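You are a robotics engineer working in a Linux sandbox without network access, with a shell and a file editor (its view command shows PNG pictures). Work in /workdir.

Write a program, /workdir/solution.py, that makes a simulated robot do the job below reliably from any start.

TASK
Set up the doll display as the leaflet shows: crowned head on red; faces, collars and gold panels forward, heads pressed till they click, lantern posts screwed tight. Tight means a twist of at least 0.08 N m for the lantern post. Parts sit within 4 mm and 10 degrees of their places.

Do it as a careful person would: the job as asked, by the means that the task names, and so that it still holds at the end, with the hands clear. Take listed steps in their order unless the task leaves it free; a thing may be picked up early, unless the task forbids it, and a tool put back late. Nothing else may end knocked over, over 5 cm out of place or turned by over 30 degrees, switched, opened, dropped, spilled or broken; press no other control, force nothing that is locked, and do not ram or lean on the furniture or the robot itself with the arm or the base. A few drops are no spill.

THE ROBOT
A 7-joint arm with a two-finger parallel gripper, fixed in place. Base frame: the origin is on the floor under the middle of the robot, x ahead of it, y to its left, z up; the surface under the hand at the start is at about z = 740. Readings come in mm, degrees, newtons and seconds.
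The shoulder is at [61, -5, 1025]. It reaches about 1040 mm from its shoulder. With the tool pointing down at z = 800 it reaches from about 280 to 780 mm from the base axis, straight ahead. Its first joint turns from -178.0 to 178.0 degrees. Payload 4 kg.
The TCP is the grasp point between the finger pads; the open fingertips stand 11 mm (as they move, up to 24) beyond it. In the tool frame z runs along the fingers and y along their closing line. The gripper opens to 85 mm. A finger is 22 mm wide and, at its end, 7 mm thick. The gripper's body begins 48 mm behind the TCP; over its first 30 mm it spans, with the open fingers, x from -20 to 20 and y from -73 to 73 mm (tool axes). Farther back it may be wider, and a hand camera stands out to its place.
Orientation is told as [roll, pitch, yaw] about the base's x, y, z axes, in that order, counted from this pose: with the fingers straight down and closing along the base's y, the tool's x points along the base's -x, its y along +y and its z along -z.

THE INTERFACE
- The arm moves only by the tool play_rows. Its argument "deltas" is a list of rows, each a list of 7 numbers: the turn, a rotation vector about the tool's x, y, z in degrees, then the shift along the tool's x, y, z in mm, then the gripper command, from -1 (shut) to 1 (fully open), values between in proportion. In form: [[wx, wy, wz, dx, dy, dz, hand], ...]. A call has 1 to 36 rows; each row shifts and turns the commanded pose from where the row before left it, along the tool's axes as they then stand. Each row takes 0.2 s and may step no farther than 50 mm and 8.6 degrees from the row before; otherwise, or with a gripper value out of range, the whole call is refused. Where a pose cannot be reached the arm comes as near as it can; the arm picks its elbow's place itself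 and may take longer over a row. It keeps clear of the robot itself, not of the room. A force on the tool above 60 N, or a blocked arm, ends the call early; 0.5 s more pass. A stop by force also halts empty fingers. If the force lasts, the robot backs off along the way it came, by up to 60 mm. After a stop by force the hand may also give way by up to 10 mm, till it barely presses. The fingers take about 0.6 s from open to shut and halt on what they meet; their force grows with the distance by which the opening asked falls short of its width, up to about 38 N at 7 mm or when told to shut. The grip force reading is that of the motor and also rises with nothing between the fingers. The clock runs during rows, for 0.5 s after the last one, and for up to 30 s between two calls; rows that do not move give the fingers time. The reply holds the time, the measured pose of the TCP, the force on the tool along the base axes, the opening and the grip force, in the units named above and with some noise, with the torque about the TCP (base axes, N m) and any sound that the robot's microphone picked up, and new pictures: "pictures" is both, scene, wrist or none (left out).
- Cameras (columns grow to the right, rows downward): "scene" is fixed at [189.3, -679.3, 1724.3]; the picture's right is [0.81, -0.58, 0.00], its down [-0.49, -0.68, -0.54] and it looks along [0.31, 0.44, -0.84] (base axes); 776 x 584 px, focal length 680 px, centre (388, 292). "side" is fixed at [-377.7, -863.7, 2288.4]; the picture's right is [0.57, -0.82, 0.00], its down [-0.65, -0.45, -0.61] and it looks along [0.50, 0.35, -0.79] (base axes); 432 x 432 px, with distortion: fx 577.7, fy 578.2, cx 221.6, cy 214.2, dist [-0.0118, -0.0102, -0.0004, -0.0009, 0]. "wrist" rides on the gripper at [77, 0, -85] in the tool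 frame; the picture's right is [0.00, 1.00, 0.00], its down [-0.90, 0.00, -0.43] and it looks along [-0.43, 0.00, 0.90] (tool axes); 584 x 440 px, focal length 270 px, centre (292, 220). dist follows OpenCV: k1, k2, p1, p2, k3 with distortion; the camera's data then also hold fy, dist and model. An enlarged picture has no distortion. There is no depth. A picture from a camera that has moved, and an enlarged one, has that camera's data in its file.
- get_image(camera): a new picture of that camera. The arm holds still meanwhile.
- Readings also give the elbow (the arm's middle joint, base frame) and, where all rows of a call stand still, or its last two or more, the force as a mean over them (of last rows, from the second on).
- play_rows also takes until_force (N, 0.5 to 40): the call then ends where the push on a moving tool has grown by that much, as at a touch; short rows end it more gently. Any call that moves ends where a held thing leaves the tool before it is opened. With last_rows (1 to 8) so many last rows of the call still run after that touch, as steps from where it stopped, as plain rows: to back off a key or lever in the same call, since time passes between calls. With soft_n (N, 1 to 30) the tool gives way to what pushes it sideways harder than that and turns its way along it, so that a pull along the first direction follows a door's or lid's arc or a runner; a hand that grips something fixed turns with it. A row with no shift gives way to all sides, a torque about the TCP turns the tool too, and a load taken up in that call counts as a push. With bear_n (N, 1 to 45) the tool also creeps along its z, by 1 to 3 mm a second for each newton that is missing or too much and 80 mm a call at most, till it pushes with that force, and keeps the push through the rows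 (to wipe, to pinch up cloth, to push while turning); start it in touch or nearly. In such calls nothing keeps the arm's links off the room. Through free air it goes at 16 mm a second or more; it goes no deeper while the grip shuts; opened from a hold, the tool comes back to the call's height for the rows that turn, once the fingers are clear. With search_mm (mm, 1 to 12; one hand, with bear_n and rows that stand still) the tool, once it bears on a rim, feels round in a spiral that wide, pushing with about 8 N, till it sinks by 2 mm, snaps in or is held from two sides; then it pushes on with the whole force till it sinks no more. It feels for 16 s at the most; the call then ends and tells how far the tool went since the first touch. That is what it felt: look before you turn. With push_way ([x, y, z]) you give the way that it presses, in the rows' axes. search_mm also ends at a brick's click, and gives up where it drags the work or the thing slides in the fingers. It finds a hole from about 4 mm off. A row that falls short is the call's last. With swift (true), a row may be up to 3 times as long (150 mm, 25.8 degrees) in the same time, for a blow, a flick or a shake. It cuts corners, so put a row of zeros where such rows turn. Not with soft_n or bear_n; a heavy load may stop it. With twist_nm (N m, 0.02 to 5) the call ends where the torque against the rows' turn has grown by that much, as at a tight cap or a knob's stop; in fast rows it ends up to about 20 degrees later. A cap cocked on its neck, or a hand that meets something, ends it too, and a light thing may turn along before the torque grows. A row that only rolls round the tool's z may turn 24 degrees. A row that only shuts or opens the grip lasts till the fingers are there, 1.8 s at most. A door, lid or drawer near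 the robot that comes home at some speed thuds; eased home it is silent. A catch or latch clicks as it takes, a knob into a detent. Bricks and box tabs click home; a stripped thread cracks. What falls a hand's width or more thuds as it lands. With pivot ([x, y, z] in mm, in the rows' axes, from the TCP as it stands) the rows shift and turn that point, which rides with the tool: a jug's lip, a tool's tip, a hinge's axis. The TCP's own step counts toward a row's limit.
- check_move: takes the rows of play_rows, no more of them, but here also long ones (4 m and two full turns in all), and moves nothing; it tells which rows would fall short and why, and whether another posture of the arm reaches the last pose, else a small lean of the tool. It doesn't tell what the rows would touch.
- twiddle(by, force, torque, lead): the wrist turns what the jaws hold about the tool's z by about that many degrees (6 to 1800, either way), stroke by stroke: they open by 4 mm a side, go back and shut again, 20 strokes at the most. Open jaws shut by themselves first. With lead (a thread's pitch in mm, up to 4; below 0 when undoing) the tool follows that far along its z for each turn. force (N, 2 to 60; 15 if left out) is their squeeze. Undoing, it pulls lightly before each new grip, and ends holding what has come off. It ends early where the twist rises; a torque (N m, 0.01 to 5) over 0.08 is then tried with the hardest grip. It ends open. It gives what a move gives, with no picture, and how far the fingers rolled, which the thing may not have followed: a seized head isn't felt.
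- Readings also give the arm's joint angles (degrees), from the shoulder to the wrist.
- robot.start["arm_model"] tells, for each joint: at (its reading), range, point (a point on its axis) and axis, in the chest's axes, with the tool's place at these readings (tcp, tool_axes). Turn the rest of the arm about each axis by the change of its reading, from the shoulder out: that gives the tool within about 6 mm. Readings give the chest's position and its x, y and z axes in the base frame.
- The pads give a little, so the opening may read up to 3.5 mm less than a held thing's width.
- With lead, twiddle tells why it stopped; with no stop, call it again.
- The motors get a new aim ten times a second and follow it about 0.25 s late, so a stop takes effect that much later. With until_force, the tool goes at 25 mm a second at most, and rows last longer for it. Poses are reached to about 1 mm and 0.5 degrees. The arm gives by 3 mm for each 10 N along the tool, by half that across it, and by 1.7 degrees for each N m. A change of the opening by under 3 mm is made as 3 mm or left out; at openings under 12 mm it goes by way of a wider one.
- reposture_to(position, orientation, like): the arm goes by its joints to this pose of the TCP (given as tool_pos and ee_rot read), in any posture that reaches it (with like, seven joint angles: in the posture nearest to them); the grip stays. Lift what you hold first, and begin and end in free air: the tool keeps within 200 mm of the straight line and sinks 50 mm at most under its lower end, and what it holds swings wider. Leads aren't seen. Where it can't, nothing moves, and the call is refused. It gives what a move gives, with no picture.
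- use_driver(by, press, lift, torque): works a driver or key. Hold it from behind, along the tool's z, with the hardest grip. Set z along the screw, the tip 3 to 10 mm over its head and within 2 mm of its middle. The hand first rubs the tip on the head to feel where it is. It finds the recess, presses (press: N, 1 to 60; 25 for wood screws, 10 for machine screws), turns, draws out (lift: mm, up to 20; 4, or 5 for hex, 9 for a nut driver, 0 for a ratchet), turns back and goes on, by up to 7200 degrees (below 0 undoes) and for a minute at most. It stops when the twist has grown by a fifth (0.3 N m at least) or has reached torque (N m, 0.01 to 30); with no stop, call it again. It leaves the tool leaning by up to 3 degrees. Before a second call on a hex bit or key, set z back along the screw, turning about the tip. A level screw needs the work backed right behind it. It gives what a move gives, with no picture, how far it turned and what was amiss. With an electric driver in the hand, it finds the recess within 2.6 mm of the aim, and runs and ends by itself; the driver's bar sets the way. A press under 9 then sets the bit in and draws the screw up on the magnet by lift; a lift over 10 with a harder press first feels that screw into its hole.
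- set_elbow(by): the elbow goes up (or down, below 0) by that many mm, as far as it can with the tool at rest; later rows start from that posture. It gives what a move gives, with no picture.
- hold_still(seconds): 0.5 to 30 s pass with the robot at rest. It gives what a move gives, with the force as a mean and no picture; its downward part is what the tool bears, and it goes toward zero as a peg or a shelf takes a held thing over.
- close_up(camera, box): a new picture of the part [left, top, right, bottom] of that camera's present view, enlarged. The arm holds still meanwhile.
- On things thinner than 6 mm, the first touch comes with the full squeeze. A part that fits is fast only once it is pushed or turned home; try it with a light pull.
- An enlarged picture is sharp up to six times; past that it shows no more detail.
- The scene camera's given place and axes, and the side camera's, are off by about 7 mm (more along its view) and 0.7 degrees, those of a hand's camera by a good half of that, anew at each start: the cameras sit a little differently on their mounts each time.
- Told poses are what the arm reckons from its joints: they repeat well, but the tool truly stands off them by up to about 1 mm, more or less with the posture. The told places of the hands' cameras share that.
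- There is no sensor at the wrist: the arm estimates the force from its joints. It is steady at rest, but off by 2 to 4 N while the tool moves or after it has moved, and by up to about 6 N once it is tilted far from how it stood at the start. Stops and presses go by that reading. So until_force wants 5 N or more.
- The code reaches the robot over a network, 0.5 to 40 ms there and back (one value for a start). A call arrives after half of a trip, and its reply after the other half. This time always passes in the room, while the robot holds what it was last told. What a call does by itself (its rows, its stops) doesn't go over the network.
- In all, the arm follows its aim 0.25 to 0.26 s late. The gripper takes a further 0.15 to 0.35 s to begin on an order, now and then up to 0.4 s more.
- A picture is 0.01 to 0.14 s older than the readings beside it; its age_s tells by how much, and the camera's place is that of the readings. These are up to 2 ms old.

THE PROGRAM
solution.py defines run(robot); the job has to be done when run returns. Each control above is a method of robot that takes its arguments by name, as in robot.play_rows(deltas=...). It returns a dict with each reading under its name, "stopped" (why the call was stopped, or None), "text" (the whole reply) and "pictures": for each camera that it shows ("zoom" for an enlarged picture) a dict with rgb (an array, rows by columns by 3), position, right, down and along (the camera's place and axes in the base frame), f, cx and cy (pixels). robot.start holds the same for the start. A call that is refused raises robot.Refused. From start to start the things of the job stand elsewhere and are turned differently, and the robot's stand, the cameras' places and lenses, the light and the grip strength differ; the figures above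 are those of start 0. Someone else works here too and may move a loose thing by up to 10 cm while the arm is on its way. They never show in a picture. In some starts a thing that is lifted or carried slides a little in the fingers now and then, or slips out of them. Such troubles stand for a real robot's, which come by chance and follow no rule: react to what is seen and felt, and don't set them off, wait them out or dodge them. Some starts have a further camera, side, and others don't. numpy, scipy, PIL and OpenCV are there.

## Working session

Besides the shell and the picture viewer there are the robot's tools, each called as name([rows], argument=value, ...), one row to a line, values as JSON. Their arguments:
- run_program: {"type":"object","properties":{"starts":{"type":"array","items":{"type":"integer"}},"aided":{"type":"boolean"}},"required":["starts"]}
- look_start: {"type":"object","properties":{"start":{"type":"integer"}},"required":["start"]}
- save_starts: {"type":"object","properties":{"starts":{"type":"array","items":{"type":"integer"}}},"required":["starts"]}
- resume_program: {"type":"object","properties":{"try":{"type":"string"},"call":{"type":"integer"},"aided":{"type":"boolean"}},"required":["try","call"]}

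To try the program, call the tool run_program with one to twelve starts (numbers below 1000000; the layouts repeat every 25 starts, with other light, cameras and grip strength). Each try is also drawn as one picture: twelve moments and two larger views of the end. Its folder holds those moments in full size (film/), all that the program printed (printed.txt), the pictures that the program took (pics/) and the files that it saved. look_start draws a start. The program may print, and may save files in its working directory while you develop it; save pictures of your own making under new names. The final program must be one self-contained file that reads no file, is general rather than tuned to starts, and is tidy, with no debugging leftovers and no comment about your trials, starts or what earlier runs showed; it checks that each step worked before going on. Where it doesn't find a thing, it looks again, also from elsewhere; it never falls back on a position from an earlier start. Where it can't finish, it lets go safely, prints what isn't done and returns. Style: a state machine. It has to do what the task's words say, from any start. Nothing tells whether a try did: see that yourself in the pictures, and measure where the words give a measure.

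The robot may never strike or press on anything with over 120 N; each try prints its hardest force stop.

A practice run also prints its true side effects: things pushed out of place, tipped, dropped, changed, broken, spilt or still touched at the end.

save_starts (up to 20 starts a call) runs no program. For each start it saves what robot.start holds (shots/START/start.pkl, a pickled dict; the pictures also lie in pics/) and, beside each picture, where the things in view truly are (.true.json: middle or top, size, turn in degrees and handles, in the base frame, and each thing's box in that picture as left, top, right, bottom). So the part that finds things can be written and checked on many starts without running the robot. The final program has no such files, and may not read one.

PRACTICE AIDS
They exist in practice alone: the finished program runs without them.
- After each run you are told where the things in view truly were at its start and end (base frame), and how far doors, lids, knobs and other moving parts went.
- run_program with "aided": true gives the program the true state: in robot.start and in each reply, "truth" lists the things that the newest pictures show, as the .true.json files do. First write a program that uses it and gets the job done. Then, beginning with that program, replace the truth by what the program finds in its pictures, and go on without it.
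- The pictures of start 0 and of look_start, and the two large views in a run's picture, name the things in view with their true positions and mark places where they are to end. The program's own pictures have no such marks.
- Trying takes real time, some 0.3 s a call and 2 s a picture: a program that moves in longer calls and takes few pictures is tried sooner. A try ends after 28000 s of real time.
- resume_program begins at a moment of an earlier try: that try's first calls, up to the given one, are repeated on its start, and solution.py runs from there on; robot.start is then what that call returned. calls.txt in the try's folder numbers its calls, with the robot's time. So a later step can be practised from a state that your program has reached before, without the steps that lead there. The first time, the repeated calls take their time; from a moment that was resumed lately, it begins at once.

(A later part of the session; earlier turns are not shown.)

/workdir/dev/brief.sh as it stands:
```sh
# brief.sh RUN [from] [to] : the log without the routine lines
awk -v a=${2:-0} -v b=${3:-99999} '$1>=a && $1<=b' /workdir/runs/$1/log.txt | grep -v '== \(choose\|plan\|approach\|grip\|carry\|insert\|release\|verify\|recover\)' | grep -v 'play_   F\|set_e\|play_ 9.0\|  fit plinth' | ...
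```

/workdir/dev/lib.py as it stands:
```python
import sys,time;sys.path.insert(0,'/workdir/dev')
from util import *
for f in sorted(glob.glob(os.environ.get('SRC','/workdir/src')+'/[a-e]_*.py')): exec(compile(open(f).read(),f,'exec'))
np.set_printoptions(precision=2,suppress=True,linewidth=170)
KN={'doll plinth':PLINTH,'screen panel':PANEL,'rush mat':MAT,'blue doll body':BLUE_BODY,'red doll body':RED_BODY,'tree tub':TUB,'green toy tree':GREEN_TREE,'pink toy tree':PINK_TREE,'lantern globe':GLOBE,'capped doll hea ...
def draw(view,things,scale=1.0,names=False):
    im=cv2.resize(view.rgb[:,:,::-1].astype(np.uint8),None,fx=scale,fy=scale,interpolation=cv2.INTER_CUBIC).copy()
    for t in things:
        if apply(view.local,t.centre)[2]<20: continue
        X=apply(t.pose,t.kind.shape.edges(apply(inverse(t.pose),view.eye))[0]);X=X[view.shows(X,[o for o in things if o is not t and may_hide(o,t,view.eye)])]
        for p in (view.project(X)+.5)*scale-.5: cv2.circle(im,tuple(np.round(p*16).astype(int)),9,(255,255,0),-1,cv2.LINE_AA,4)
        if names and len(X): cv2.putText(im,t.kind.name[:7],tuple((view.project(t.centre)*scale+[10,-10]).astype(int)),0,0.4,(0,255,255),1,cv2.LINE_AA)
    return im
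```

```bash
cd /workdir; bash dev/brief.sh 032_start323 800 900 | head -70; echo; bash dev/brief.sh 032_start300 700 780 | head -40;  echo; bash dev/brief.sh 032_start309 650 740 | head -40
```

```text
 801 1200 plan table w 81.7 gaps (85.0, 85.0) cost 4.4 tilt 0 0 cpu 0.3
 803 1201 best_fit screen panel q=0.7 [0.4 0.1 -0.5 0.1 -0.1 -0.1]
 804 1201 pinpoint screen panel q=0.73 [-0.1 0.1 -0.1 0 0 0 ]
 804 1201 INJECT slide 6.0
 810 1210 !! Trouble('the fingers did not close on it as they should') 
 810 1210 == search screen panel
 816 1215 found screen panel [460.8 347. 742. ] lean 89 [812, 814, 816]
 816 1215 lost [] askew [] cpu 2.3 mount [1.5 -2.2 1.4 0.1 0.1 -0.1]
 816 1215 plan table w 81.7 gaps (85.0, 85.0) cost 4.6 tilt 1 0 cpu 0.3
 818 1220 best_fit screen panel q=0.84 [-0.1 -0.3 0.7 0.2 -0.3 0.1]
 819 1220 pinpoint screen panel q=0.84 [0. -0.1 0.2 0.1 -0.1 0 ]
 824 1226 !! Trouble('it slipped out of the fingers') 
 825 1228 == search screen panel
 832 1235 found screen panel [457.3 341.1 742.6] lean 90 [828, 830, 832]
 832 1235 lost [] askew [] cpu 2.8 mount [1.5 -2.2 1.4 0.1 0.1 -0.1]
 832 1235 plan table w 81.7 gaps (85.0, 85.0) cost 4.9 tilt 0 0 cpu 0.3
 834 1241 best_fit screen panel q=0.84 [-0.3 -0.2 -0.9 -0.1 0.2 0.1]
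 835 1241 pinpoint screen panel q=0.84 [-0. -0.1 0.5 0.1 -0.2 -0.1]
 843 1250 fit_held screen panel q=0.78 [-0.4 -0.3 4.5 0.3 -1.9 -0.3]
 844 1250 14.0 [-0.7 3.2 0 0.3 0.2 -0.1] F [0.0, 1.0, 1.3] gap 81.9 
 845 1252 7.0 [-0.7 -0.7 0 0.3 0.2 -0.2] F [0.0, -0.2, 5.5] gap 81.9 
 847 1255 plan table w 81.7 gaps (85.0, 85.0) cost 3.1 tilt 0 0 cpu 0.2
 850 1263 best_fit screen panel q=0.86 [1.5 0.4 -0.7 0.1 0.1 0.2]
 851 1263 pinpoint screen panel q=0.93 [0.4 -0.4 -0.3 0 0.1 -0.1]
 859 1274 fit_held screen panel q=0.57 [-0.2 0.3 0 -0.1 0.1 0 ]
 860 1274 14.0 [0.9 2.8 -0.3 0.1 -0.3 -0.1] F [-1.4, 1.3, 1.7] gap 81.9 
 861 1276 7.0 [0.8 -0.5 0.8 -0.1 -0.3 -0.1] F [-2.4, 0.4, 5.9] gap 81.9 
 863 1279 plan table w 81.7 gaps (85.0, 85.0) cost 4.8 tilt 0 0 cpu 0.4
 865 1280 best_fit screen panel q=0.71 [0.2 1. -0.6 0.1 -0.2 -0.3]
 866 1280 pinpoint screen panel q=0.74 [-0. -0.1 0 0 0.1 0.1]
 874 1288 fit_held screen panel q=0.57 [-0.2 0.4 0.1 0 0.1 -0.1]
 875 1288 14.0 [0.3 3.8 0.6 0.2 -0.2 0.2] F [1.0, 0.4, 2.5] gap 81.9 
 877 1290 7.0 [0.5 -0.6 -0.1 -0.2 -0.2 -0.1] F [0.0, -0.9, 4.6] gap 81.9 
 879 1294 plan table w 81.7 gaps (85.0, 85.0) cost 4.8 tilt 0 0 cpu 0.4
 881 1295 best_fit screen panel q=0.7 [0. 0.7 -0.8 0.1 -0.3 -0.2]
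 882 1295 pinpoint screen panel q=0.73 [-0.2 -0.1 -0.1 0 0.1 0 ]
 890 1302 fit_held screen panel q=0.57 [-0.6 0.6 -0.1 -0.2 0 -0.2]
 891 1302 14.0 [-0.3 2.8 0.1 0 0 0.1] F [-0.4, 1.0, 1.4] gap 81.9 
 892 1304 7.0 [-0.2 -0.3 0.6 -0.1 -0.1 0.1] F [-1.8, 0.1, 5.1] gap 81.9 
 894 1308 plan table w 81.7 gaps (85.0, 85.0) cost 4.8 tilt 0 0 cpu 0.4
 896 1309 best_fit screen panel q=0.7 [0.5 0 -0.6 0.1 -0.2 0 ]
 897 1309 pinpoint screen panel q=0.73 [-0.2 0 0.1 0 0.1 0 ]

 702 1126 INJECT drop screen panel [635.4 -29.2 936.5] in plinth [0.8 71.7 172.5]
 704 1130 !! Trouble('it slipped out of the fingers') 
 705 1131 == search screen panel
 712 1139 found screen panel [710.4 -93. 743.2] lean 90 [708, 710, 712]
 712 1139 lost [] askew [] cpu 2.4 mount [3.1 -5.3 -7.5 0.5 -0.5 0 ]
 712 1139 plan table w 81.7 gaps (85.0, 85.0) cost 5.1 tilt 0 0 cpu 1.4
 714 1147 best_fit screen panel q=0.84 [-0.8 0.5 -0.6 -0.1 0 0.1]
 715 1147 pinpoint screen panel q=0.88 [0.2 0.1 -0.1 0.1 0 -0.1]
 722 1157 fit_held screen panel q=0.79 [-0.8 0.1 0 0.2 0 0.2]
 723 1157 14.0 [-0.3 -2.4 -0.5 -0.1 0.2 0.1] F [-0.4, 1.1, 4.4] gap 82.0 
 725 1160 7.0 [0.5 0.1 -0.3 0 -0.3 0.1] F [-1.8, 1.1, 5.8] gap 82.0 
 727 1163 plan table w 81.7 gaps (85.0, 85.0) cost 4.4 tilt 0 0 cpu 0.3
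 729 1164 best_fit screen panel q=0.87 [-0.2 -0.6 -0.4 -0.1 -0.1 0.3]
 730 1164 pinpoint screen panel q=0.89 [-0.1 0.1 -0.2 0 0 0 ]
 738 1171 fit_held screen panel q=0.8 [-1.1 -0.4 -0.2 0.2 -0.1 0.5]
 739 1171 14.0 [0.3 -2.9 -0.5 0.1 0 0 ] F [0.7, -1.7, 3.6] gap 82.0 
 740 1173 7.0 [0.2 0.5 0.1 0.1 0 0.1] F [-0.4, -0.6, 9.0] gap 82.0 
 742 1177 plan table w 81.7 gaps (85.0, 85.0) cost 4.4 tilt 0 0 cpu 0.3
 744 1178 best_fit screen panel q=0.87 [-0.3 -0.2 -0.3 0 0 0.1]
 745 1178 pinpoint screen panel q=0.89 [-0.1 0.1 -0.1 0 0 0 ]
 753 1185 fit_held screen panel q=0.8 [-0.6 0.3 -0.1 -0.3 0 0.1]
 754 1185 14.0 [0.3 -2.8 0 0 0.1 0.1] F [0.8, 0.4, 4.6] gap 82.0 
 755 1186 7.0 [0.4 0.3 0.5 0 0.1 0.1] F [-0.6, 0.1, 9.5] gap 82.0 
 757 1190 plan table w 81.7 gaps (85.0, 85.0) cost 4.4 tilt 0 0 cpu 0.3
 759 1191 best_fit screen panel q=0.88 [0.2 -0.7 -0.3 -0.1 0 -0.1]
 760 1191 pinpoint screen panel q=0.89 [0.1 0 0.1 0 0 0 ]
 768 1198 fit_held screen panel q=0.79 [-0.5 0.3 -0.1 0.3 -0.1 0.1]
 769 1198 14.0 [-0.2 -3.1 0 -0.3 0.1 0.1] F [1.3, 0.7, 2.9] gap 82.0 
 770 1200 7.0 [-0.2 0.3 0.7 -0.1 0.1 0.1] F [-1.2, 2.6, 8.2] gap 82.0 
 772 1204 plan table w 81.7 gaps (85.0, 85.0) cost 4.4 tilt 0 0 cpu 0.3
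 774 1205 best_fit screen panel q=0.88 [0.8 -0.9 -0.2 0 0 -0.1]
 775 1205 pinpoint screen panel q=0.89 [-0.2 0.2 -0.1 -0.1 0 0 ]

 654 1006 INJECT drop screen panel [594. 159.1 1011.8] in plinth [31.4 115.7 247.8]
 656 1012 !! Trouble('it slipped out of the fingers') 
 657 1013 == search screen panel
 664 1021 found screen panel [542.3 261.1 743.6] lean 91 [660, 662, 664]
 664 1021 lost [] askew [] cpu 3.0 mount [-3.3 4.6 -0.9 0.1 -0.3 0 ]
 664 1021 plan table w 81.7 gaps (85.0, 85.0) cost 4.5 tilt 1 0 cpu 0.6
 667 1030 best_fit screen panel q=0.9 [-0.1 0.2 -0.7 0.1 0.1 0.1]
 668 1030 pinpoint screen panel q=0.92 [-0.6 0.1 -1.9 0.6 0.5 0 ]
 677 1042 fit_held screen panel q=0.63 [-1.5 -0.1 0.1 0 0.1 0 ]
 678 1042 14.0 [0.8 -2.9 -0.8 0 -0.3 0.1] F [-0.8, 1.4, 1.6] gap 82.0 
 680 1045 7.0 [-0.3 0.7 0.7 0 0.2 0.1] F [-0.5, 0.5, 5.5] gap 82.0 
 682 1049 plan table w 81.7 gaps (85.0, 85.0) cost 4.4 tilt 0 0 cpu 0.3
 684 1050 best_fit screen panel q=0.72 [0.1 0.8 -0.6 0.1 -0.2 -0.2]
 685 1050 pinpoint screen panel q=0.74 [-0. 0 0 -0.1 0.2 0 ]
 692 1058 fit_held screen panel q=0.79 [-0.3 -0.1 -0.2 -0.2 -0.4 0 ]
 693 1058 14.0 [-0.1 -2.2 -0.2 0 0 0.2] F [-2.0, 1.2, 0.6] gap 82.0 
 695 1060 7.0 [0.4 -0.1 0.1 -0.4 -0.1 -0.2] F [1.0, 0.3, 4.8] gap 82.0 
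 697 1063 plan table w 81.7 gaps (85.0, 85.0) cost 4.4 tilt 0 0 cpu 0.3
 699 1065 best_fit screen panel q=0.81 [0.8 0.1 -0.2 0 0 0.2]
 700 1065 pinpoint screen panel q=0.82 [-0.1 -0.2 -0.2 -0.1 0.1 0 ]
 707 1073 fit_held screen panel q=0.63 [-0.3 0.1 0.1 0.2 0.1 -0.1]
 708 1073 14.0 [0.5 -2.4 0.3 0 -0.2 0.3] F [1.8, -0.7, 2.2] gap 82.0 
 710 1075 7.0 [-1. 0.4 -0.1 -0.1 0.3 -0.1] F [-0.1, -0.2, 4.5] gap 82.0 
 712 1078 plan table w 81.7 gaps (85.0, 85.0) cost 4.4 tilt 0 0 cpu 0.3
 714 1080 best_fit screen panel q=0.72 [-0.6 0.8 -0.5 0.1 -0.1 -0.2]
 715 1080 pinpoint screen panel q=0.73 [0.4 0.3 0.5 -0.2 0.4 0 ]
 721 1088 !! Trouble('it slipped out of the fingers') 
 722 1090 == search screen panel
 729 1097 found screen panel [401.8 432. 744.3] lean 91 [725, 727, 729]
 729 1097 lost [] askew [] cpu 2.7 mount [-3.3 4.6 -0.9 0.1 -0.3 0 ]
 729 1097 plan table w 81.7 gaps (85.0, 85.0) cost 3.9 tilt 1 0 cpu 0.3
 731 1102 best_fit screen panel q=0.85 [0.5 0.2 -1.6 0.5 -0.2 0 ]
 732 1102 pinpoint screen panel q=0.88 [-0.1 -0.9 -1. 0.1 -0.1 0 ]
 740 1111 fit_held screen panel q=0.63 [-0.5 -0.2 -0.2 0.2 0 0.1]
```

```bash
cd /workdir; bash dev/brief.sh 032_start303 30 140 | head -50; echo; bash dev/brief.sh 032_start300 540 630 | head -70
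```

```text
 34 72 lost [] askew [] cpu 23.5 mount [3.2 -0.6 5.2 0.3 -0.2 0.1]
 34 72 plan plinth w 34 gaps (56, 56) cost 0.4 tilt 0 0 cpu 0.1
 36 76 best_fit tub q=0.8 [0.3 -0.4 0 0 0 0 ]
 37 76 pinpoint tub q=0.87 [0.2 -0.3 0 0 0 0 ]
 43 86 INJECT drop tub [362.8 365.4 837. ] in plinth [-26.5 -43.6 73. ]
 45 89 !! Trouble('it slipped out of the fingers') 
 46 90 == search tub
 53 97 found tub [364.1 359.5 777.4] lean 179 askew [49, 51, 53]
 53 97 lost [] askew ['tub'] cpu 3.8 mount [3.2 -0.6 5.2 0.3 -0.2 0.1]
 53 97 !! Trouble('there is no room to grasp it') 
 53 97 !! Trouble('there is no room to grasp it') 
 53 97 !! Trouble('there is no room to grasp it') 
 53 97 !! Trouble('there is no room to grasp it') 
 53 97 !! Trouble('there is no room to grasp it') 
 53 97 !! Trouble('there is no room to grasp it') 
 53 97 !! Trouble('there is no room to grasp it') 
 53 97 !! Trouble('there is no room to grasp it') 
 53 97 !! Trouble('there is no room to grasp it') 
 53 97 == give_up tub
 54 106 == report tub
 54 106 end real 162 cpu 32

 542 875 INJECT drop pink tree [459.8 -78.7 843. ] in plinth [61.7 -96.8 79. ]
 544 879 !! Trouble('it slipped out of the fingers') 
 545 880 == search pink tree
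 552 887 found pink tree [526.4 -121.3 770.5] lean 19 askew [548, 550, 552]
 552 887 lost [] askew ['pink tree'] cpu 2.3 mount [3.1 -5.3 -7.5 0.5 -0.5 0 ]
 552 887 plan plinth w 40 gaps (62, 62) cost 6.0 tilt 27 23 cpu 1.0
 555 899 best_fit pink tree q=0.81 [1. 0.4 -0.3 -0.2 -0.3 0.3]
 556 899 pinpoint pink tree q=0.83 [0.2 0 -0.3 0 0 0 ]
 563 915 best_fit plinth q=0.65 [2.8 -1.7 0 0 0 1.1]
 564 915 fit_held pink tree q=0.49 [-0.6 0 0.5 0.3 -0.1 -0.1]
 565 915 14.0 [0.6 0.6 19.9 0.1 -0.1 -0.1] F [0.2, -0.9, 3.2] gap 39.6 
 567 918 7.0 [-0.2 -0.2 -2.9 0.1 0.2 0.3] F [0.1, 0.3, 4.5] gap 39.6 
 571 923 fit pink tree q=0.3 [1.6 -3.2 -4.5 0 0 0 ]
 574 927 best_fit plinth q=0.65 [0.6 0.3 0 0 0 0 ]
 575 927 fit pink tree q=0.61 [-4. -1.4 -7. 0.1 0 0 ]
 577 929 best_fit plinth q=0.6 [-0.6 -0.1 0 0 0 0 ]
 578 929 fit pink tree q=0.68 [-2.9 -3.1 -7.4 0.2 -0.1 0 ]
 578 929 !! Trouble('it does not sit in its place') 
 578 929 plan plinth w 40 gaps (47, 62) cost -0.5 tilt 0 0 cpu 0.1
 580 937 best_fit plinth q=0.72 [0.8 -0.4 0 0 0 0 ]
 581 937 pinpoint pink tree q=0.39 [0.3 0.8 0 0 0 0 ]
 581 937 == search pink tree
 588 947 found pink tree [499.5 -104.7 798.7] lean 0 [584, 586, 588]
 588 947 lost [] askew [] cpu 2.2 mount [3.1 -5.3 -7.5 0.5 -0.5 0 ]
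 588 947 plan plinth w 40 gaps (47, 62) cost -0.4 tilt 0 0 cpu 0.3
 591 956 best_fit pink tree q=0.88 [0.4 1.6 0 0 0 0 ]
 592 956 pinpoint pink tree q=0.81 [-0. 1.4 0 0 0 0 ]
 592 956 plan plinth w 40 gaps (62, 62) cost -0.5 tilt 0 0 cpu 0.2
 595 958 best_fit pink tree q=0.85 [0.6 -1.2 0 0 0 0 ]
 596 958 pinpoint pink tree q=0.79 [-0.2 0.3 0 0 0 0 ]
 602 970 best_fit plinth q=0.69 [-0.1 0.1 0 0 0 -0.1]
 603 970 fit_held pink tree q=0.57 [-13.5 0.2 3.6 0.1 -12.9 -0.1]
 603 970 plan plinth w 40 gaps (62, 62) cost 0.6 tilt 0 13 cpu 0.0
 606 977 best_fit plinth q=0.77 [-0.5 0.2 0 0 0 0 ]
 607 977 fit_held pink tree q=0.75 [-0.4 -0.1 -0.1 0.1 -0.4 0 ]
 608 977 14.0 [-0.2 0.3 19.9 0.1 0.1 0.3] F [1.3, -0.1, 3.8] gap 39.6 
 609 979 7.0 [0.2 0.3 -3.2 0.1 0.1 0.3] F [-0.6, -2.5, 4.6] gap 39.6 
 613 984 fit pink tree q=0.63 [1. -3.5 -1.9 0 0 0 ]
 616 988 best_fit plinth q=0.64 [0.4 0.3 0 0 0 -0.1]
 617 988 fit pink tree q=0.43 [-2.7 -0.6 -5.2 0 0.1 0 ]
 619 990 best_fit plinth q=0.6 [-0.6 -0.2 0 0 0 0 ]
 620 990 fit pink tree q=0.59 [-2.6 -3. -6.9 0 0 0 ]
 620 990 !! Trouble('it does not sit in its place') 
 620 990 plan plinth w 40 gaps (53, 62) cost -1.0 tilt 0 0 cpu 0.1
 622 993 best_fit plinth q=0.75 [0.3 0.1 0 0 0 0 ]
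 623 993 pinpoint pink tree q=0.72 [1.8 -0.9 0 0 0 0 ]
 630 1004 best_fit plinth q=0.67 [0.1 -0.4 0 0 0 0 ]
```

```bash
cd /workdir
for r in runs/02[5-9]_* runs/03[01]_*; do grep -H -B6 -A0 'slipped' $r/log.txt | grep '==\|slipped' | tail -2 | tr '\n' ' ' | sed 's/runs\///g; s/\/log.txt.//g' | cut -c1-170; grep -q slipped $r/log.txt && { echo; grep -c slipped $r/log.txt; grep -A12 slipped $r/log.txt | grep found; }; done; ls -d runs/02[5-9]_* runs/03[01]_* | wc -l
```

```text
025_start27 392   676 == carry crowned head 025_start27 393   679   !! Trouble('it slipped out of the fingers')  

2
025_start44  84   133 == grip lantern post 025_start44  88   139   !! Trouble('it slipped out of the fingers')  

2
028_start34 751  1024 == insert lantern globe 028_start34 754  1028   !! Trouble('it slipped out of the fingers')  

1
 781  1061   !! Trouble('it or the plinth was not found') 
030_start105 315   516 == grip capped head 030_start105 320   523   !! Trouble('it slipped out of the fingers')  

1
030_start106 332   560 == carry mat 030_start106 333   563   !! Trouble('it slipped out of the fingers')  

1
031_start115 401   676 == carry crowned head 031_start115 402   682   !! Trouble('it slipped out of the fingers')  

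2
 436   735   !! Trouble('it or the plinth was not found') 
031_start117 255   452 == carry mat 031_start117 256   456   !! Trouble('it slipped out of the fingers')  

1
41
```

```bash
cd /workdir; for s in 307 315 321; do echo "=== $s"; grep -n 'INJECT' runs/032_start$s/log.txt | tail -3; grep 'found .* body' runs/032_start$s/log.txt; done; cat dev/show.py dev/t_odd.py dev/t_107.py
```

```text
=== 307
186: 308   538   INJECT drop mat [612.3 200.6 890.9] in plinth [-58.7  77.3 126.9]
255: 370   619   INJECT drop blue body [616.4 158.  923.5] in plinth [-41.2  38.  159.5]
 380   632   found blue body [620.9 159.9 786.2] lean 169 askew [376, 378, 380]
 520   899   found blue body [438.  357.  749.8] lean 152 askew [516, 518, 520]
 560   957   found blue body [441.7 362.5 761.6] lean 0  [554, 557, 560]
=== 315
206: 335   558   INJECT drop blue body [531.  125.8 854.4] in plinth [ 116.2 -206.3   90.4]
258: 380   636   INJECT drop red body [672.7  -8.9 836.2] in plinth [ 38.2 -26.3  72.2]
 345   575   found blue body [548.6 117.5 747.9] lean 176 askew [341, 343, 345]
 399   659   found red body [637.8  68.8 764.4] lean 99 askew [393, 396, 399]
 432   709   found red body [511.9 290.7 763.9] lean 125 askew [426, 429, 432]
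 472   761   found red body [506.1 280.3 762.5] lean 124 askew [466, 469, 472]
 506   807   found red body [503.8 281.7 762.4] lean 125 askew [500, 503, 506]
 537   853   found red body [503.8 279.3 762.8] lean 125 askew [531, 534, 537]
 573   896   found red body [503.6 281.4 762.6] lean 125 askew [567, 570, 573]
 599   928   found red body [500.9 284.5 761.7] lean 125 askew [595, 597, 599]
 633   975   found red body [499.3 285.  762.9] lean 124 askew [627, 630, 633]
=== 321
251: 385   619   INJECT drop red body [714.3  26.3 836.5] in plinth [50.3 -7.8 72.5]
 395   631   found red body [727.5  16.5 785.6] lean 180  [391, 393, 395]
"""show.py RUN cols scale n1 n2 ... : views with the model drawn over them (fitted poses where recorded)"""
from lib import *
KINDS={k.name:k for k in list(globals().values()) if isinstance(k,Kind)}
class FakeArm:
    def __init__(s,pose): s.pose=pose
def load_view(run,n,fitted=True):
    D=pickle.load(open('/workdir/runs/%s/v/%04d.pkl'%(run,n),'rb'));p=D['pic']
    v=View(dict(rgb=cv2.imdecode(p['jpg'],1),f=p['f'],cx=p['cx'],cy=p['cy']),D['pose'],D['gap'],D['mount']);v.set_tone(D['tone']);v.id=n;v.gap=D['gap']
    T=[Thing(KINDS[k],place) for k,place,h in D['world']];arm=FakeArm(D['pose'])
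    for t,(k,place,h) in zip(T,D['world']): t.holder=None if h is None else arm if h=='arm' else T[h]
    v.fitted=[]
    f='/workdir/runs/%s/v/fits.pkl'%run
    if fitted and os.path.exists(f):
        for i,name,before,after in pickle.load(open(f,'rb')):
            if i==n:
                c=[t for t in T if t.known and t.kind.name==name]
                if c:
                    t=min(c,key=lambda t:np.linalg.norm(t.pose[:3,3]-before[:3,3]));t.pose=after;v.fitted.append(t)
    return v,T
def tile(ims,cols):
    h=max(i.shape[0] for i in ims);w=max(i.shape[1] for i in ims);rows=-(-len(ims)//cols)
    S=np.zeros((rows*h,cols*w,3),np.uint8)
    for k,i in enumerate(ims): S[k//cols*h:k//cols*h+i.shape[0],k%cols*w:k%cols*w+i.shape[1]]=i
    return S
if __name__=='__main__':
    cols,scale=int(sys.argv[2]),float(sys.argv[3]);ims=[];run=sys.argv[1]
    for a in sys.argv[4:]:
        if '_start' in a: run=a;continue
        raw=a.endswith('r');n=int(a.rstrip('r'))
        v,T=load_view(run,n);im=draw(v,[] if raw else present(T),scale)
        cv2.putText(im,run[4:]+' '+str(n),(5,16),0,0.55,(0,255,255),1,cv2.LINE_AA);ims.append(im)
    cv2.imwrite('/tmp/s.png',tile(ims,cols))
"""t_odd.py RUN n1 n2 .. : discover what is lost in these views"""
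from show import *
import show
def trial(run,ns,verbose=True):
    V=[load_view(run,n,False) for n in ns];T=V[-1][1];V=[v for v,_ in V]
    table=pickle.load(open('/workdir/runs/%s/v/end.pkl'%run,'rb'))[1]
    lost=[t for t in T if t.place is None];t0=time.process_time()
    import lib
    rec=lib.recognise
    def spy(thing,views,things,rests,reach):
        p=apply(thing.pose,thing.kind.patch);q=rec(thing,views,things,rests,reach)
        if verbose and q>.25: print('  ',thing.kind.name,p.round(),len(rests),'q %.2f'%q,thing.centre.round(),'lean %.0f'%lean(thing.pose),'ov %.2f'%overlap(thing,[t for t in things if t is not thing]))
        return q
    lib.recognise=spy;discover(lost,V,T,table,False);lib.recognise=rec
    print(run,[(t.kind.name,t.known and (t.centre.round(1),round(lean(t.pose)),t.askew)) for t in lost],'cpu %.1f'%(time.process_time()-t0))
    ims=[]
    for t in lost:
        for v in by_sight(t,V)[:3] if t.known else ():
            c=(v.project(t.centre)*3).astype(int);im=np.pad(draw(v,[t],3),((150,150),(150,150),(0,0)));ims.append(im[c[1]:c[1]+300,c[0]:c[0]+300])
    return ims
if __name__=='__main__':
    ims=[]
    for a in sys.argv[1:]:
        run,ns=a.split(':');ims+=trial(run,list(map(int,ns.split(','))))
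    cv2.imwrite('/tmp/s.png',tile(ims,6))
from why import *
def restore(run,n,view=None):
    S=pickle.load(open('/workdir/runs/%s/v/state%04d.pkl'%(run,n),'rb'));r=Fake();b=r.b=Builder(r);T=b.fixtures+b.parts;b.notes=[];b.layout=99
    W=S['world']
    if view: D=pickle.load(open('/workdir/runs/%s/v/%04d.pkl'%(run,view),'rb'));W=D['world'];r.T=D['pose'];r.gap=D['gap'];b.arm.read(r.rep());b.arm.aim=b.arm.pose
    for t,(_,place,h) in zip(T,W): t.place,t.holder=place,None if h is None else b.arm if h=='arm' else T[h]
    for j,(p,placed,done) in zip(b.jobs,S['jobs']): j.part,j.placed,j.done=None if p is None else T[p],placed,done
    b.camera.mount,b.camera.tone,b.table,b.arm.opening,b.job,b.set_up=S['mount'],S['tone'],S['table'],S['opening'],b.jobs[S['job']],True
    if S['transfer']: b.transfer=Transfer(b.job.kind.grips[S['transfer'][0]],*S['transfer'][1:],0)
    if S['goal']: b.goal=Thing(b.job.kind,S['goal'][0],None if S['goal'][1] is None else T[S['goal'][1]])
    b.survey=b.choose
    return b
if __name__=='__main__':
    import os;print([f for f in sorted(os.listdir('/workdir/runs/031_start107/v')) if 'state' in f][-4:])
    b=restore('031_start107',402,405);h=b.job.part
    print('head in tool',h.place.round(2),'grasp',b.transfer.grasp.round(2),'goal',b.goal.pose.round(2),sep='\n')
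    fits=pickle.load(open('/workdir/runs/031_start107/v/fits.pkl','rb'));f=fits[-1];h.pose=f[3];print(h.place.round(2),apply(h.place,(0,0,15.8)))
    O=Obstacles(b.others)
    for holder,poses in b.stopovers():
        tools=np.array(poses)@inverse(h.place);a=awkwardness(tools)
        print(holder and holder.kind.name,len(poses),np.isfinite(a).sum(),[round(float(O.arm_room(t,29.4)),1) for t in tools[np.isfinite(a)]][:6],[round(float(Obstacles([Thing(h.kind,p)]).room_above(t,42,-9)),1) for p,t in list(zip(np.array(poses)[np.isfinite(a)],tools[np.isfinite(a)]))[:3]])
```

```bash
cd /workdir; grep 'pinpoint .* body\|fit_held .* body' runs/032_start307/log.txt | head -8 | cut -c1-70;  grep 'pinpoint .* body\|fit_held .* body' runs/032_start315/log.txt | head -12| cut -c1-70;  grep 'pinpoint .* body\|fit_held .* body' runs/032_start321/log.txt | head -8| cut -c1-70
```

```text
 364   609   pinpoint blue body q=0.92 view [364] moved [ 0.2 -0.1 -0.
 383   642   pinpoint blue body q=0.74 view [383] moved [  3.6  -2.2  
 386   649   pinpoint blue body q=0.68 view [386] moved [  -1.5    0.8
 389   656   pinpoint blue body q=0.86 view [389] moved [ -0.1  -1.9  
 393   659   pinpoint blue body q=0.74 view [393] moved [ -2.9  -3.   
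 396   666   pinpoint blue body q=0.8 view [396] moved [-0.1  1.1  0.6
 400   673   pinpoint blue body q=0.76 view [400] moved [   1.1   -4.5
 404   676   pinpoint blue body q=0.83 view [404] moved [ -0.6  -2.6  
 325   541   pinpoint blue body q=0.92 view [325] moved [ 0.2  0.2 -0.
 329   550   pinpoint blue body q=0.88 view [329] moved [ 0.1 -0.1 -0.
 348   582   pinpoint blue body q=0.68 view [348] moved [ 3.  -1.7 -1.
 352   589   pinpoint blue body q=0.58 view [352] moved [  0.6  -0.8  
 352   589   pinpoint blue body q=0.98 view [352] moved [ 0.2 -0.  -0.
 352   589   pinpoint blue body q=0.65 view [352] moved [-0.7 -0.5 -0.
 356   600   pinpoint blue body q=0.91 view [356] moved [-0.  -0.2 -0.
 364   611   fit_held blue body q=0.94 view [364] moved [0.3 0.  0.6 0
 374   625   pinpoint red body q=0.9 view [374] moved [ 0.5 -0.2 -0.  
 402   668   pinpoint red body q=0.88 view [402] moved [   0.1    0.  
 406   672   pinpoint red body q=0.87 view [406] moved [ 0.1 -0.1 -0. 
 435   714   pinpoint red body q=0.91 view [435] moved [  0.   -0.4  -
 362   585   pinpoint blue body q=0.93 view [362] moved [ 0.  -0.1 -0.
 369   596   fit_held blue body q=0.93 view [369] moved [-0.1  0.   1.
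 379   609   pinpoint red body q=0.91 view [379] moved [ 0.   0.1 -0. 
 399   642   pinpoint red body q=0.77 view [399] moved [ 0.  -0.5 -0. 
 402   645   pinpoint red body q=0.84 view [402] moved [-0.3  0.  -0. 
 406   656   pinpoint red body q=0.74 view [406] moved [   0.    -0.9 
 409   663   pinpoint red body q=0.71 view [409] moved [ -0.7   0.2   
 413   671   pinpoint red body q=0.75 view [413] moved [   0.1   -0.3 
```

```bash
cd /workdir; python dev/show.py 032_start307 5 0.6 383r 386r 389r 393r 404r 032_start315 348r 352r 402r 406r 435r 032_start321 399r 402r 406r 409r 379r
```

```text
(no output)
```

View /tmp/s.png

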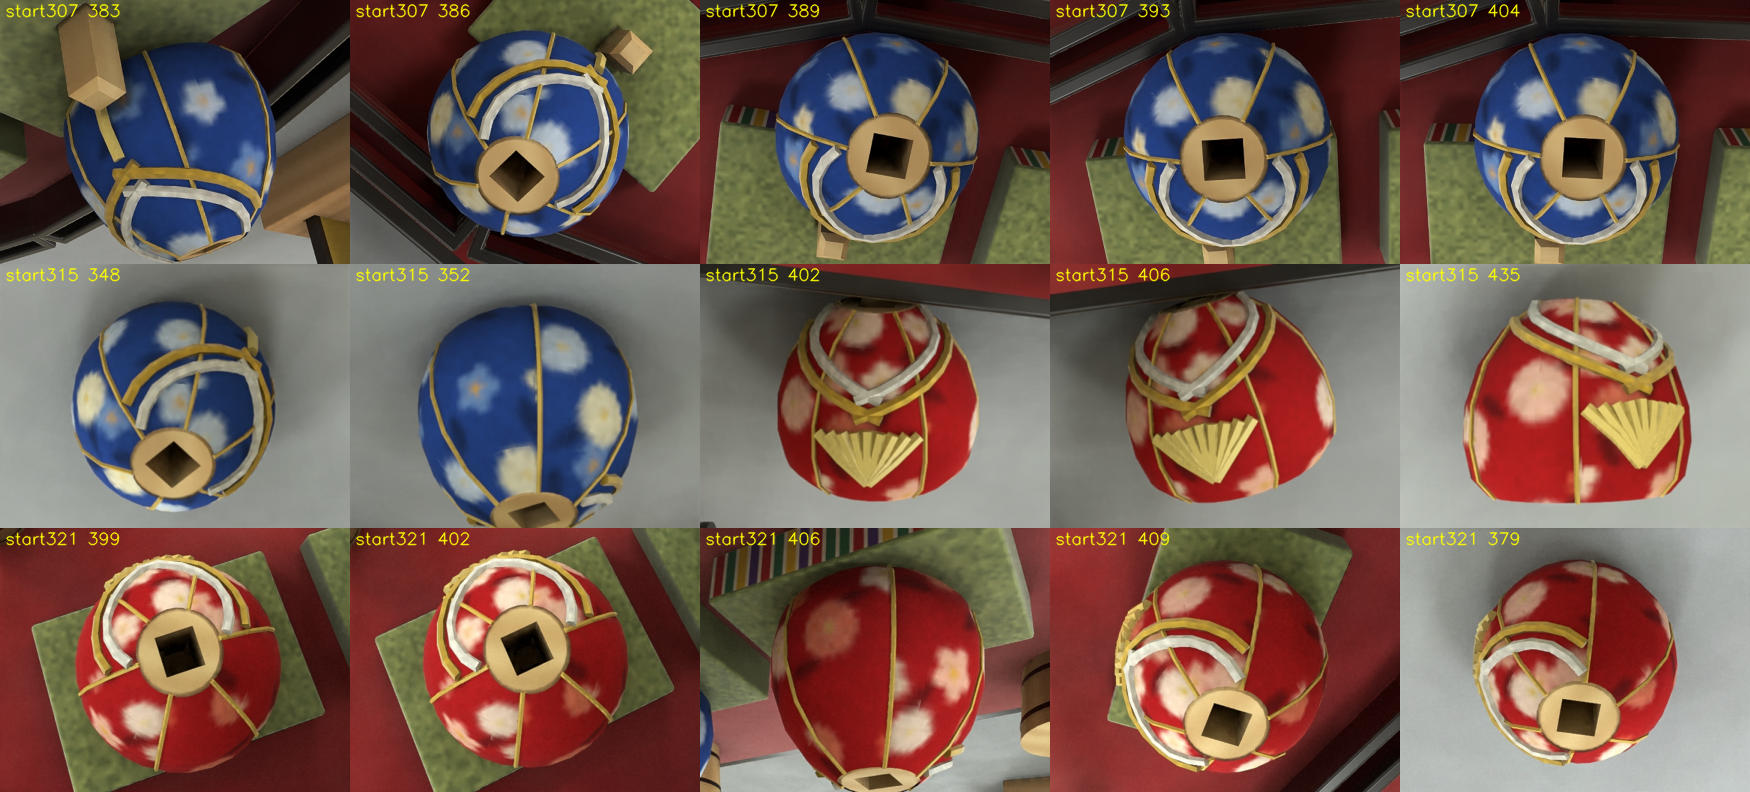

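```bash
cd /workdir; bash dev/brief.sh 032_start300 630 700 | head -40; ls runs/032_start315/v | grep -v state | awk -F. '$1>=423 && $1<=475' | tr '\n' ' '; ls runs/032_start300/; python dev/show.py 032_start315 5 0.6 426r 429r 432r 443r 466r 469r 472r 475r 032_start300 631 638
```

```text
 630 1004 best_fit plinth q=0.67 [0.1 -0.4 0 0 0 0 ]
 631 1004 fit_held pink tree q=0.59 [-16.1 0.3 5.6 0.2 -13.4 -0.1]
 631 1004 plan plinth w 40 gaps (62, 62) cost 0.6 tilt 0 13 cpu 0.0
 634 1012 best_fit plinth q=0.8 [-0. 0.4 0 0 0 0 ]
 635 1012 fit_held pink tree q=0.78 [-0. 0.2 -0.3 -0.2 -0.2 -0.1]
 636 1012 14.0 [-0. 0.5 18.9 0 0.1 -0.1] F [0.6, 1.5, 4.7] gap 39.6 
 638 1014 7.0 [-0.1 0.2 -3.3 0.1 0 0.4] F [0.9, 0.5, 3.8] gap 39.6 
 642 1019 fit pink tree q=0.65 [0.8 -3.6 -2.2 0 0 0 ]
 645 1023 best_fit plinth q=0.64 [0.2 0.6 0 0 0 0.1]
 646 1023 fit pink tree q=0.58 [-4.2 -1.5 -6.4 0 0.2 0 ]
 648 1025 best_fit plinth q=0.61 [-0.7 -0.1 0 0 0 0 ]
 649 1025 fit pink tree q=0.41 [-1.9 -3.3 -6.2 -0.1 0 0 ]
 649 1025 !! Trouble('it does not sit in its place') 
 649 1025 plan plinth w 40 gaps (62, 62) cost -0.7 tilt 0 0 cpu 0.1
 651 1032 best_fit plinth q=0.67 [0.8 -0.6 0 0 0 0 ]
 652 1032 pinpoint pink tree q=0.45 [0.3 1.4 0 0 0 0 ]
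 658 1045 best_fit plinth q=0.65 [-0. 0.2 0 0 0 0 ]
 659 1045 fit_held pink tree q=0.61 [-19.2 0.5 2.3 -0.1 -25.3 -0.1]
 659 1045 plan plinth w 40 gaps (62, 62) cost 1.6 tilt 0 25 cpu 0.0
 662 1054 best_fit plinth q=0.8 [-0.5 -0.1 0 0 0 0.1]
 663 1054 fit_held pink tree q=0.82 [-0.1 0 -0.1 0 -0.1 0 ]
 664 1054 14.0 [-0. 0 19.6 0.2 0 0 ] F [1.3, 0.3, 4.0] gap 39.6 
 665 1056 7.0 [0. 0 -2.7 0.2 -0.1 0 ] F [0.4, 0.4, 3.1] gap 39.6 
 669 1060 fit pink tree q=0.67 [-1.6 -0.8 -0.9 0 0 0 ]
 669 1060 plan plinth w 5.8 gaps (27.8, 27.8) cost 0.2 tilt 0 0 cpu 0.0
 672 1069 best_fit rack q=0.52 [0.7 -0.5 0 0 0 -0.3]
 673 1069 pinpoint screen panel q=0.85 [0.1 -0.7 0 0 0 -0.3]
 680 1077 best_fit plinth q=0.67 [0.6 0.3 0 0 0 0 ]
 680 1077 == slot_in screen panel
 681 1077 14.0 [3. -0.9 34.2 -0.2 -15.1 -0.2] F [-0.5, -1.9, 3.1] gap 6.0 
 683 1080 7.0 [5.6 0.7 20.6 0.2 -15. 0.2] F [-1.2, -1.3, 3.9] gap 6.0 
 685 1085 7.0 [1.9 1. 0.3 0.1 -0.8 -0.1] F [-2.5, -4.7, 10.4] gap 6.0 
 691 1104 best_fit plinth q=0.68 [-0. 0.6 0 0 0 0 ]
 692 1104 best_fit screen panel q=0.86 [0.4 0.7 0 0 0 0 ]
 692 1104 plan plinth w 5.8 gaps (27.8, 27.8) cost 0.1 tilt 0 0 cpu 0.0
 695 1117 best_fit rack q=0.63 [0.6 0.6 0 0 0 0 ]
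 696 1117 pinpoint screen panel q=0.79 [-0.1 -0.6 0 0 0 -0.1]
0425.pkl 0426.pkl 0428.pkl 0429.pkl 0431.pkl 0432.pkl 0434.pkl 0435.pkl 0438.pkl 0439.pkl 0441.pkl 0442.pkl 0446.pkl 0447.pkl 0459.pkl 0461.pkl 0463.pkl 0465.pkl 0466.pkl 0468.pkl 0469.pkl 0471.pkl 0472.pkl 0474.pkl 0475.pkl calls.txt
film
film.png
log.txt
pics
printed.txt
solution.py
vTraceback (most recent call last):
  File "/workdir/dev/show.py", line 30, in <module>
    v,T=load_view(run,n);im=draw(v,[] if raw else present(T),scale)
        ~~~~~~~~~^^^^^^^
  File "/workdir/dev/show.py", line 7, in load_view
    D=pickle.load(open('/workdir/runs/%s/v/%04d.pkl'%(run,n),'rb'));p=D['pic']
                  ~~~~^^^^^^^^^^^^^^^^^^^^^^^^^^^^^^^^^^^^^^^^^^^^
FileNotFoundError: [Errno 2] No such file or directory: '/workdir/runs/032_start315/v/0443.pkl'
```

```bash
cd /workdir; python dev/show.py 032_start315 5 0.6 426r 429r 432r 447r 466r 469r 472r 475r 032_start300 631 635 659 663 669 668 669r
```

```text
(no output)
```

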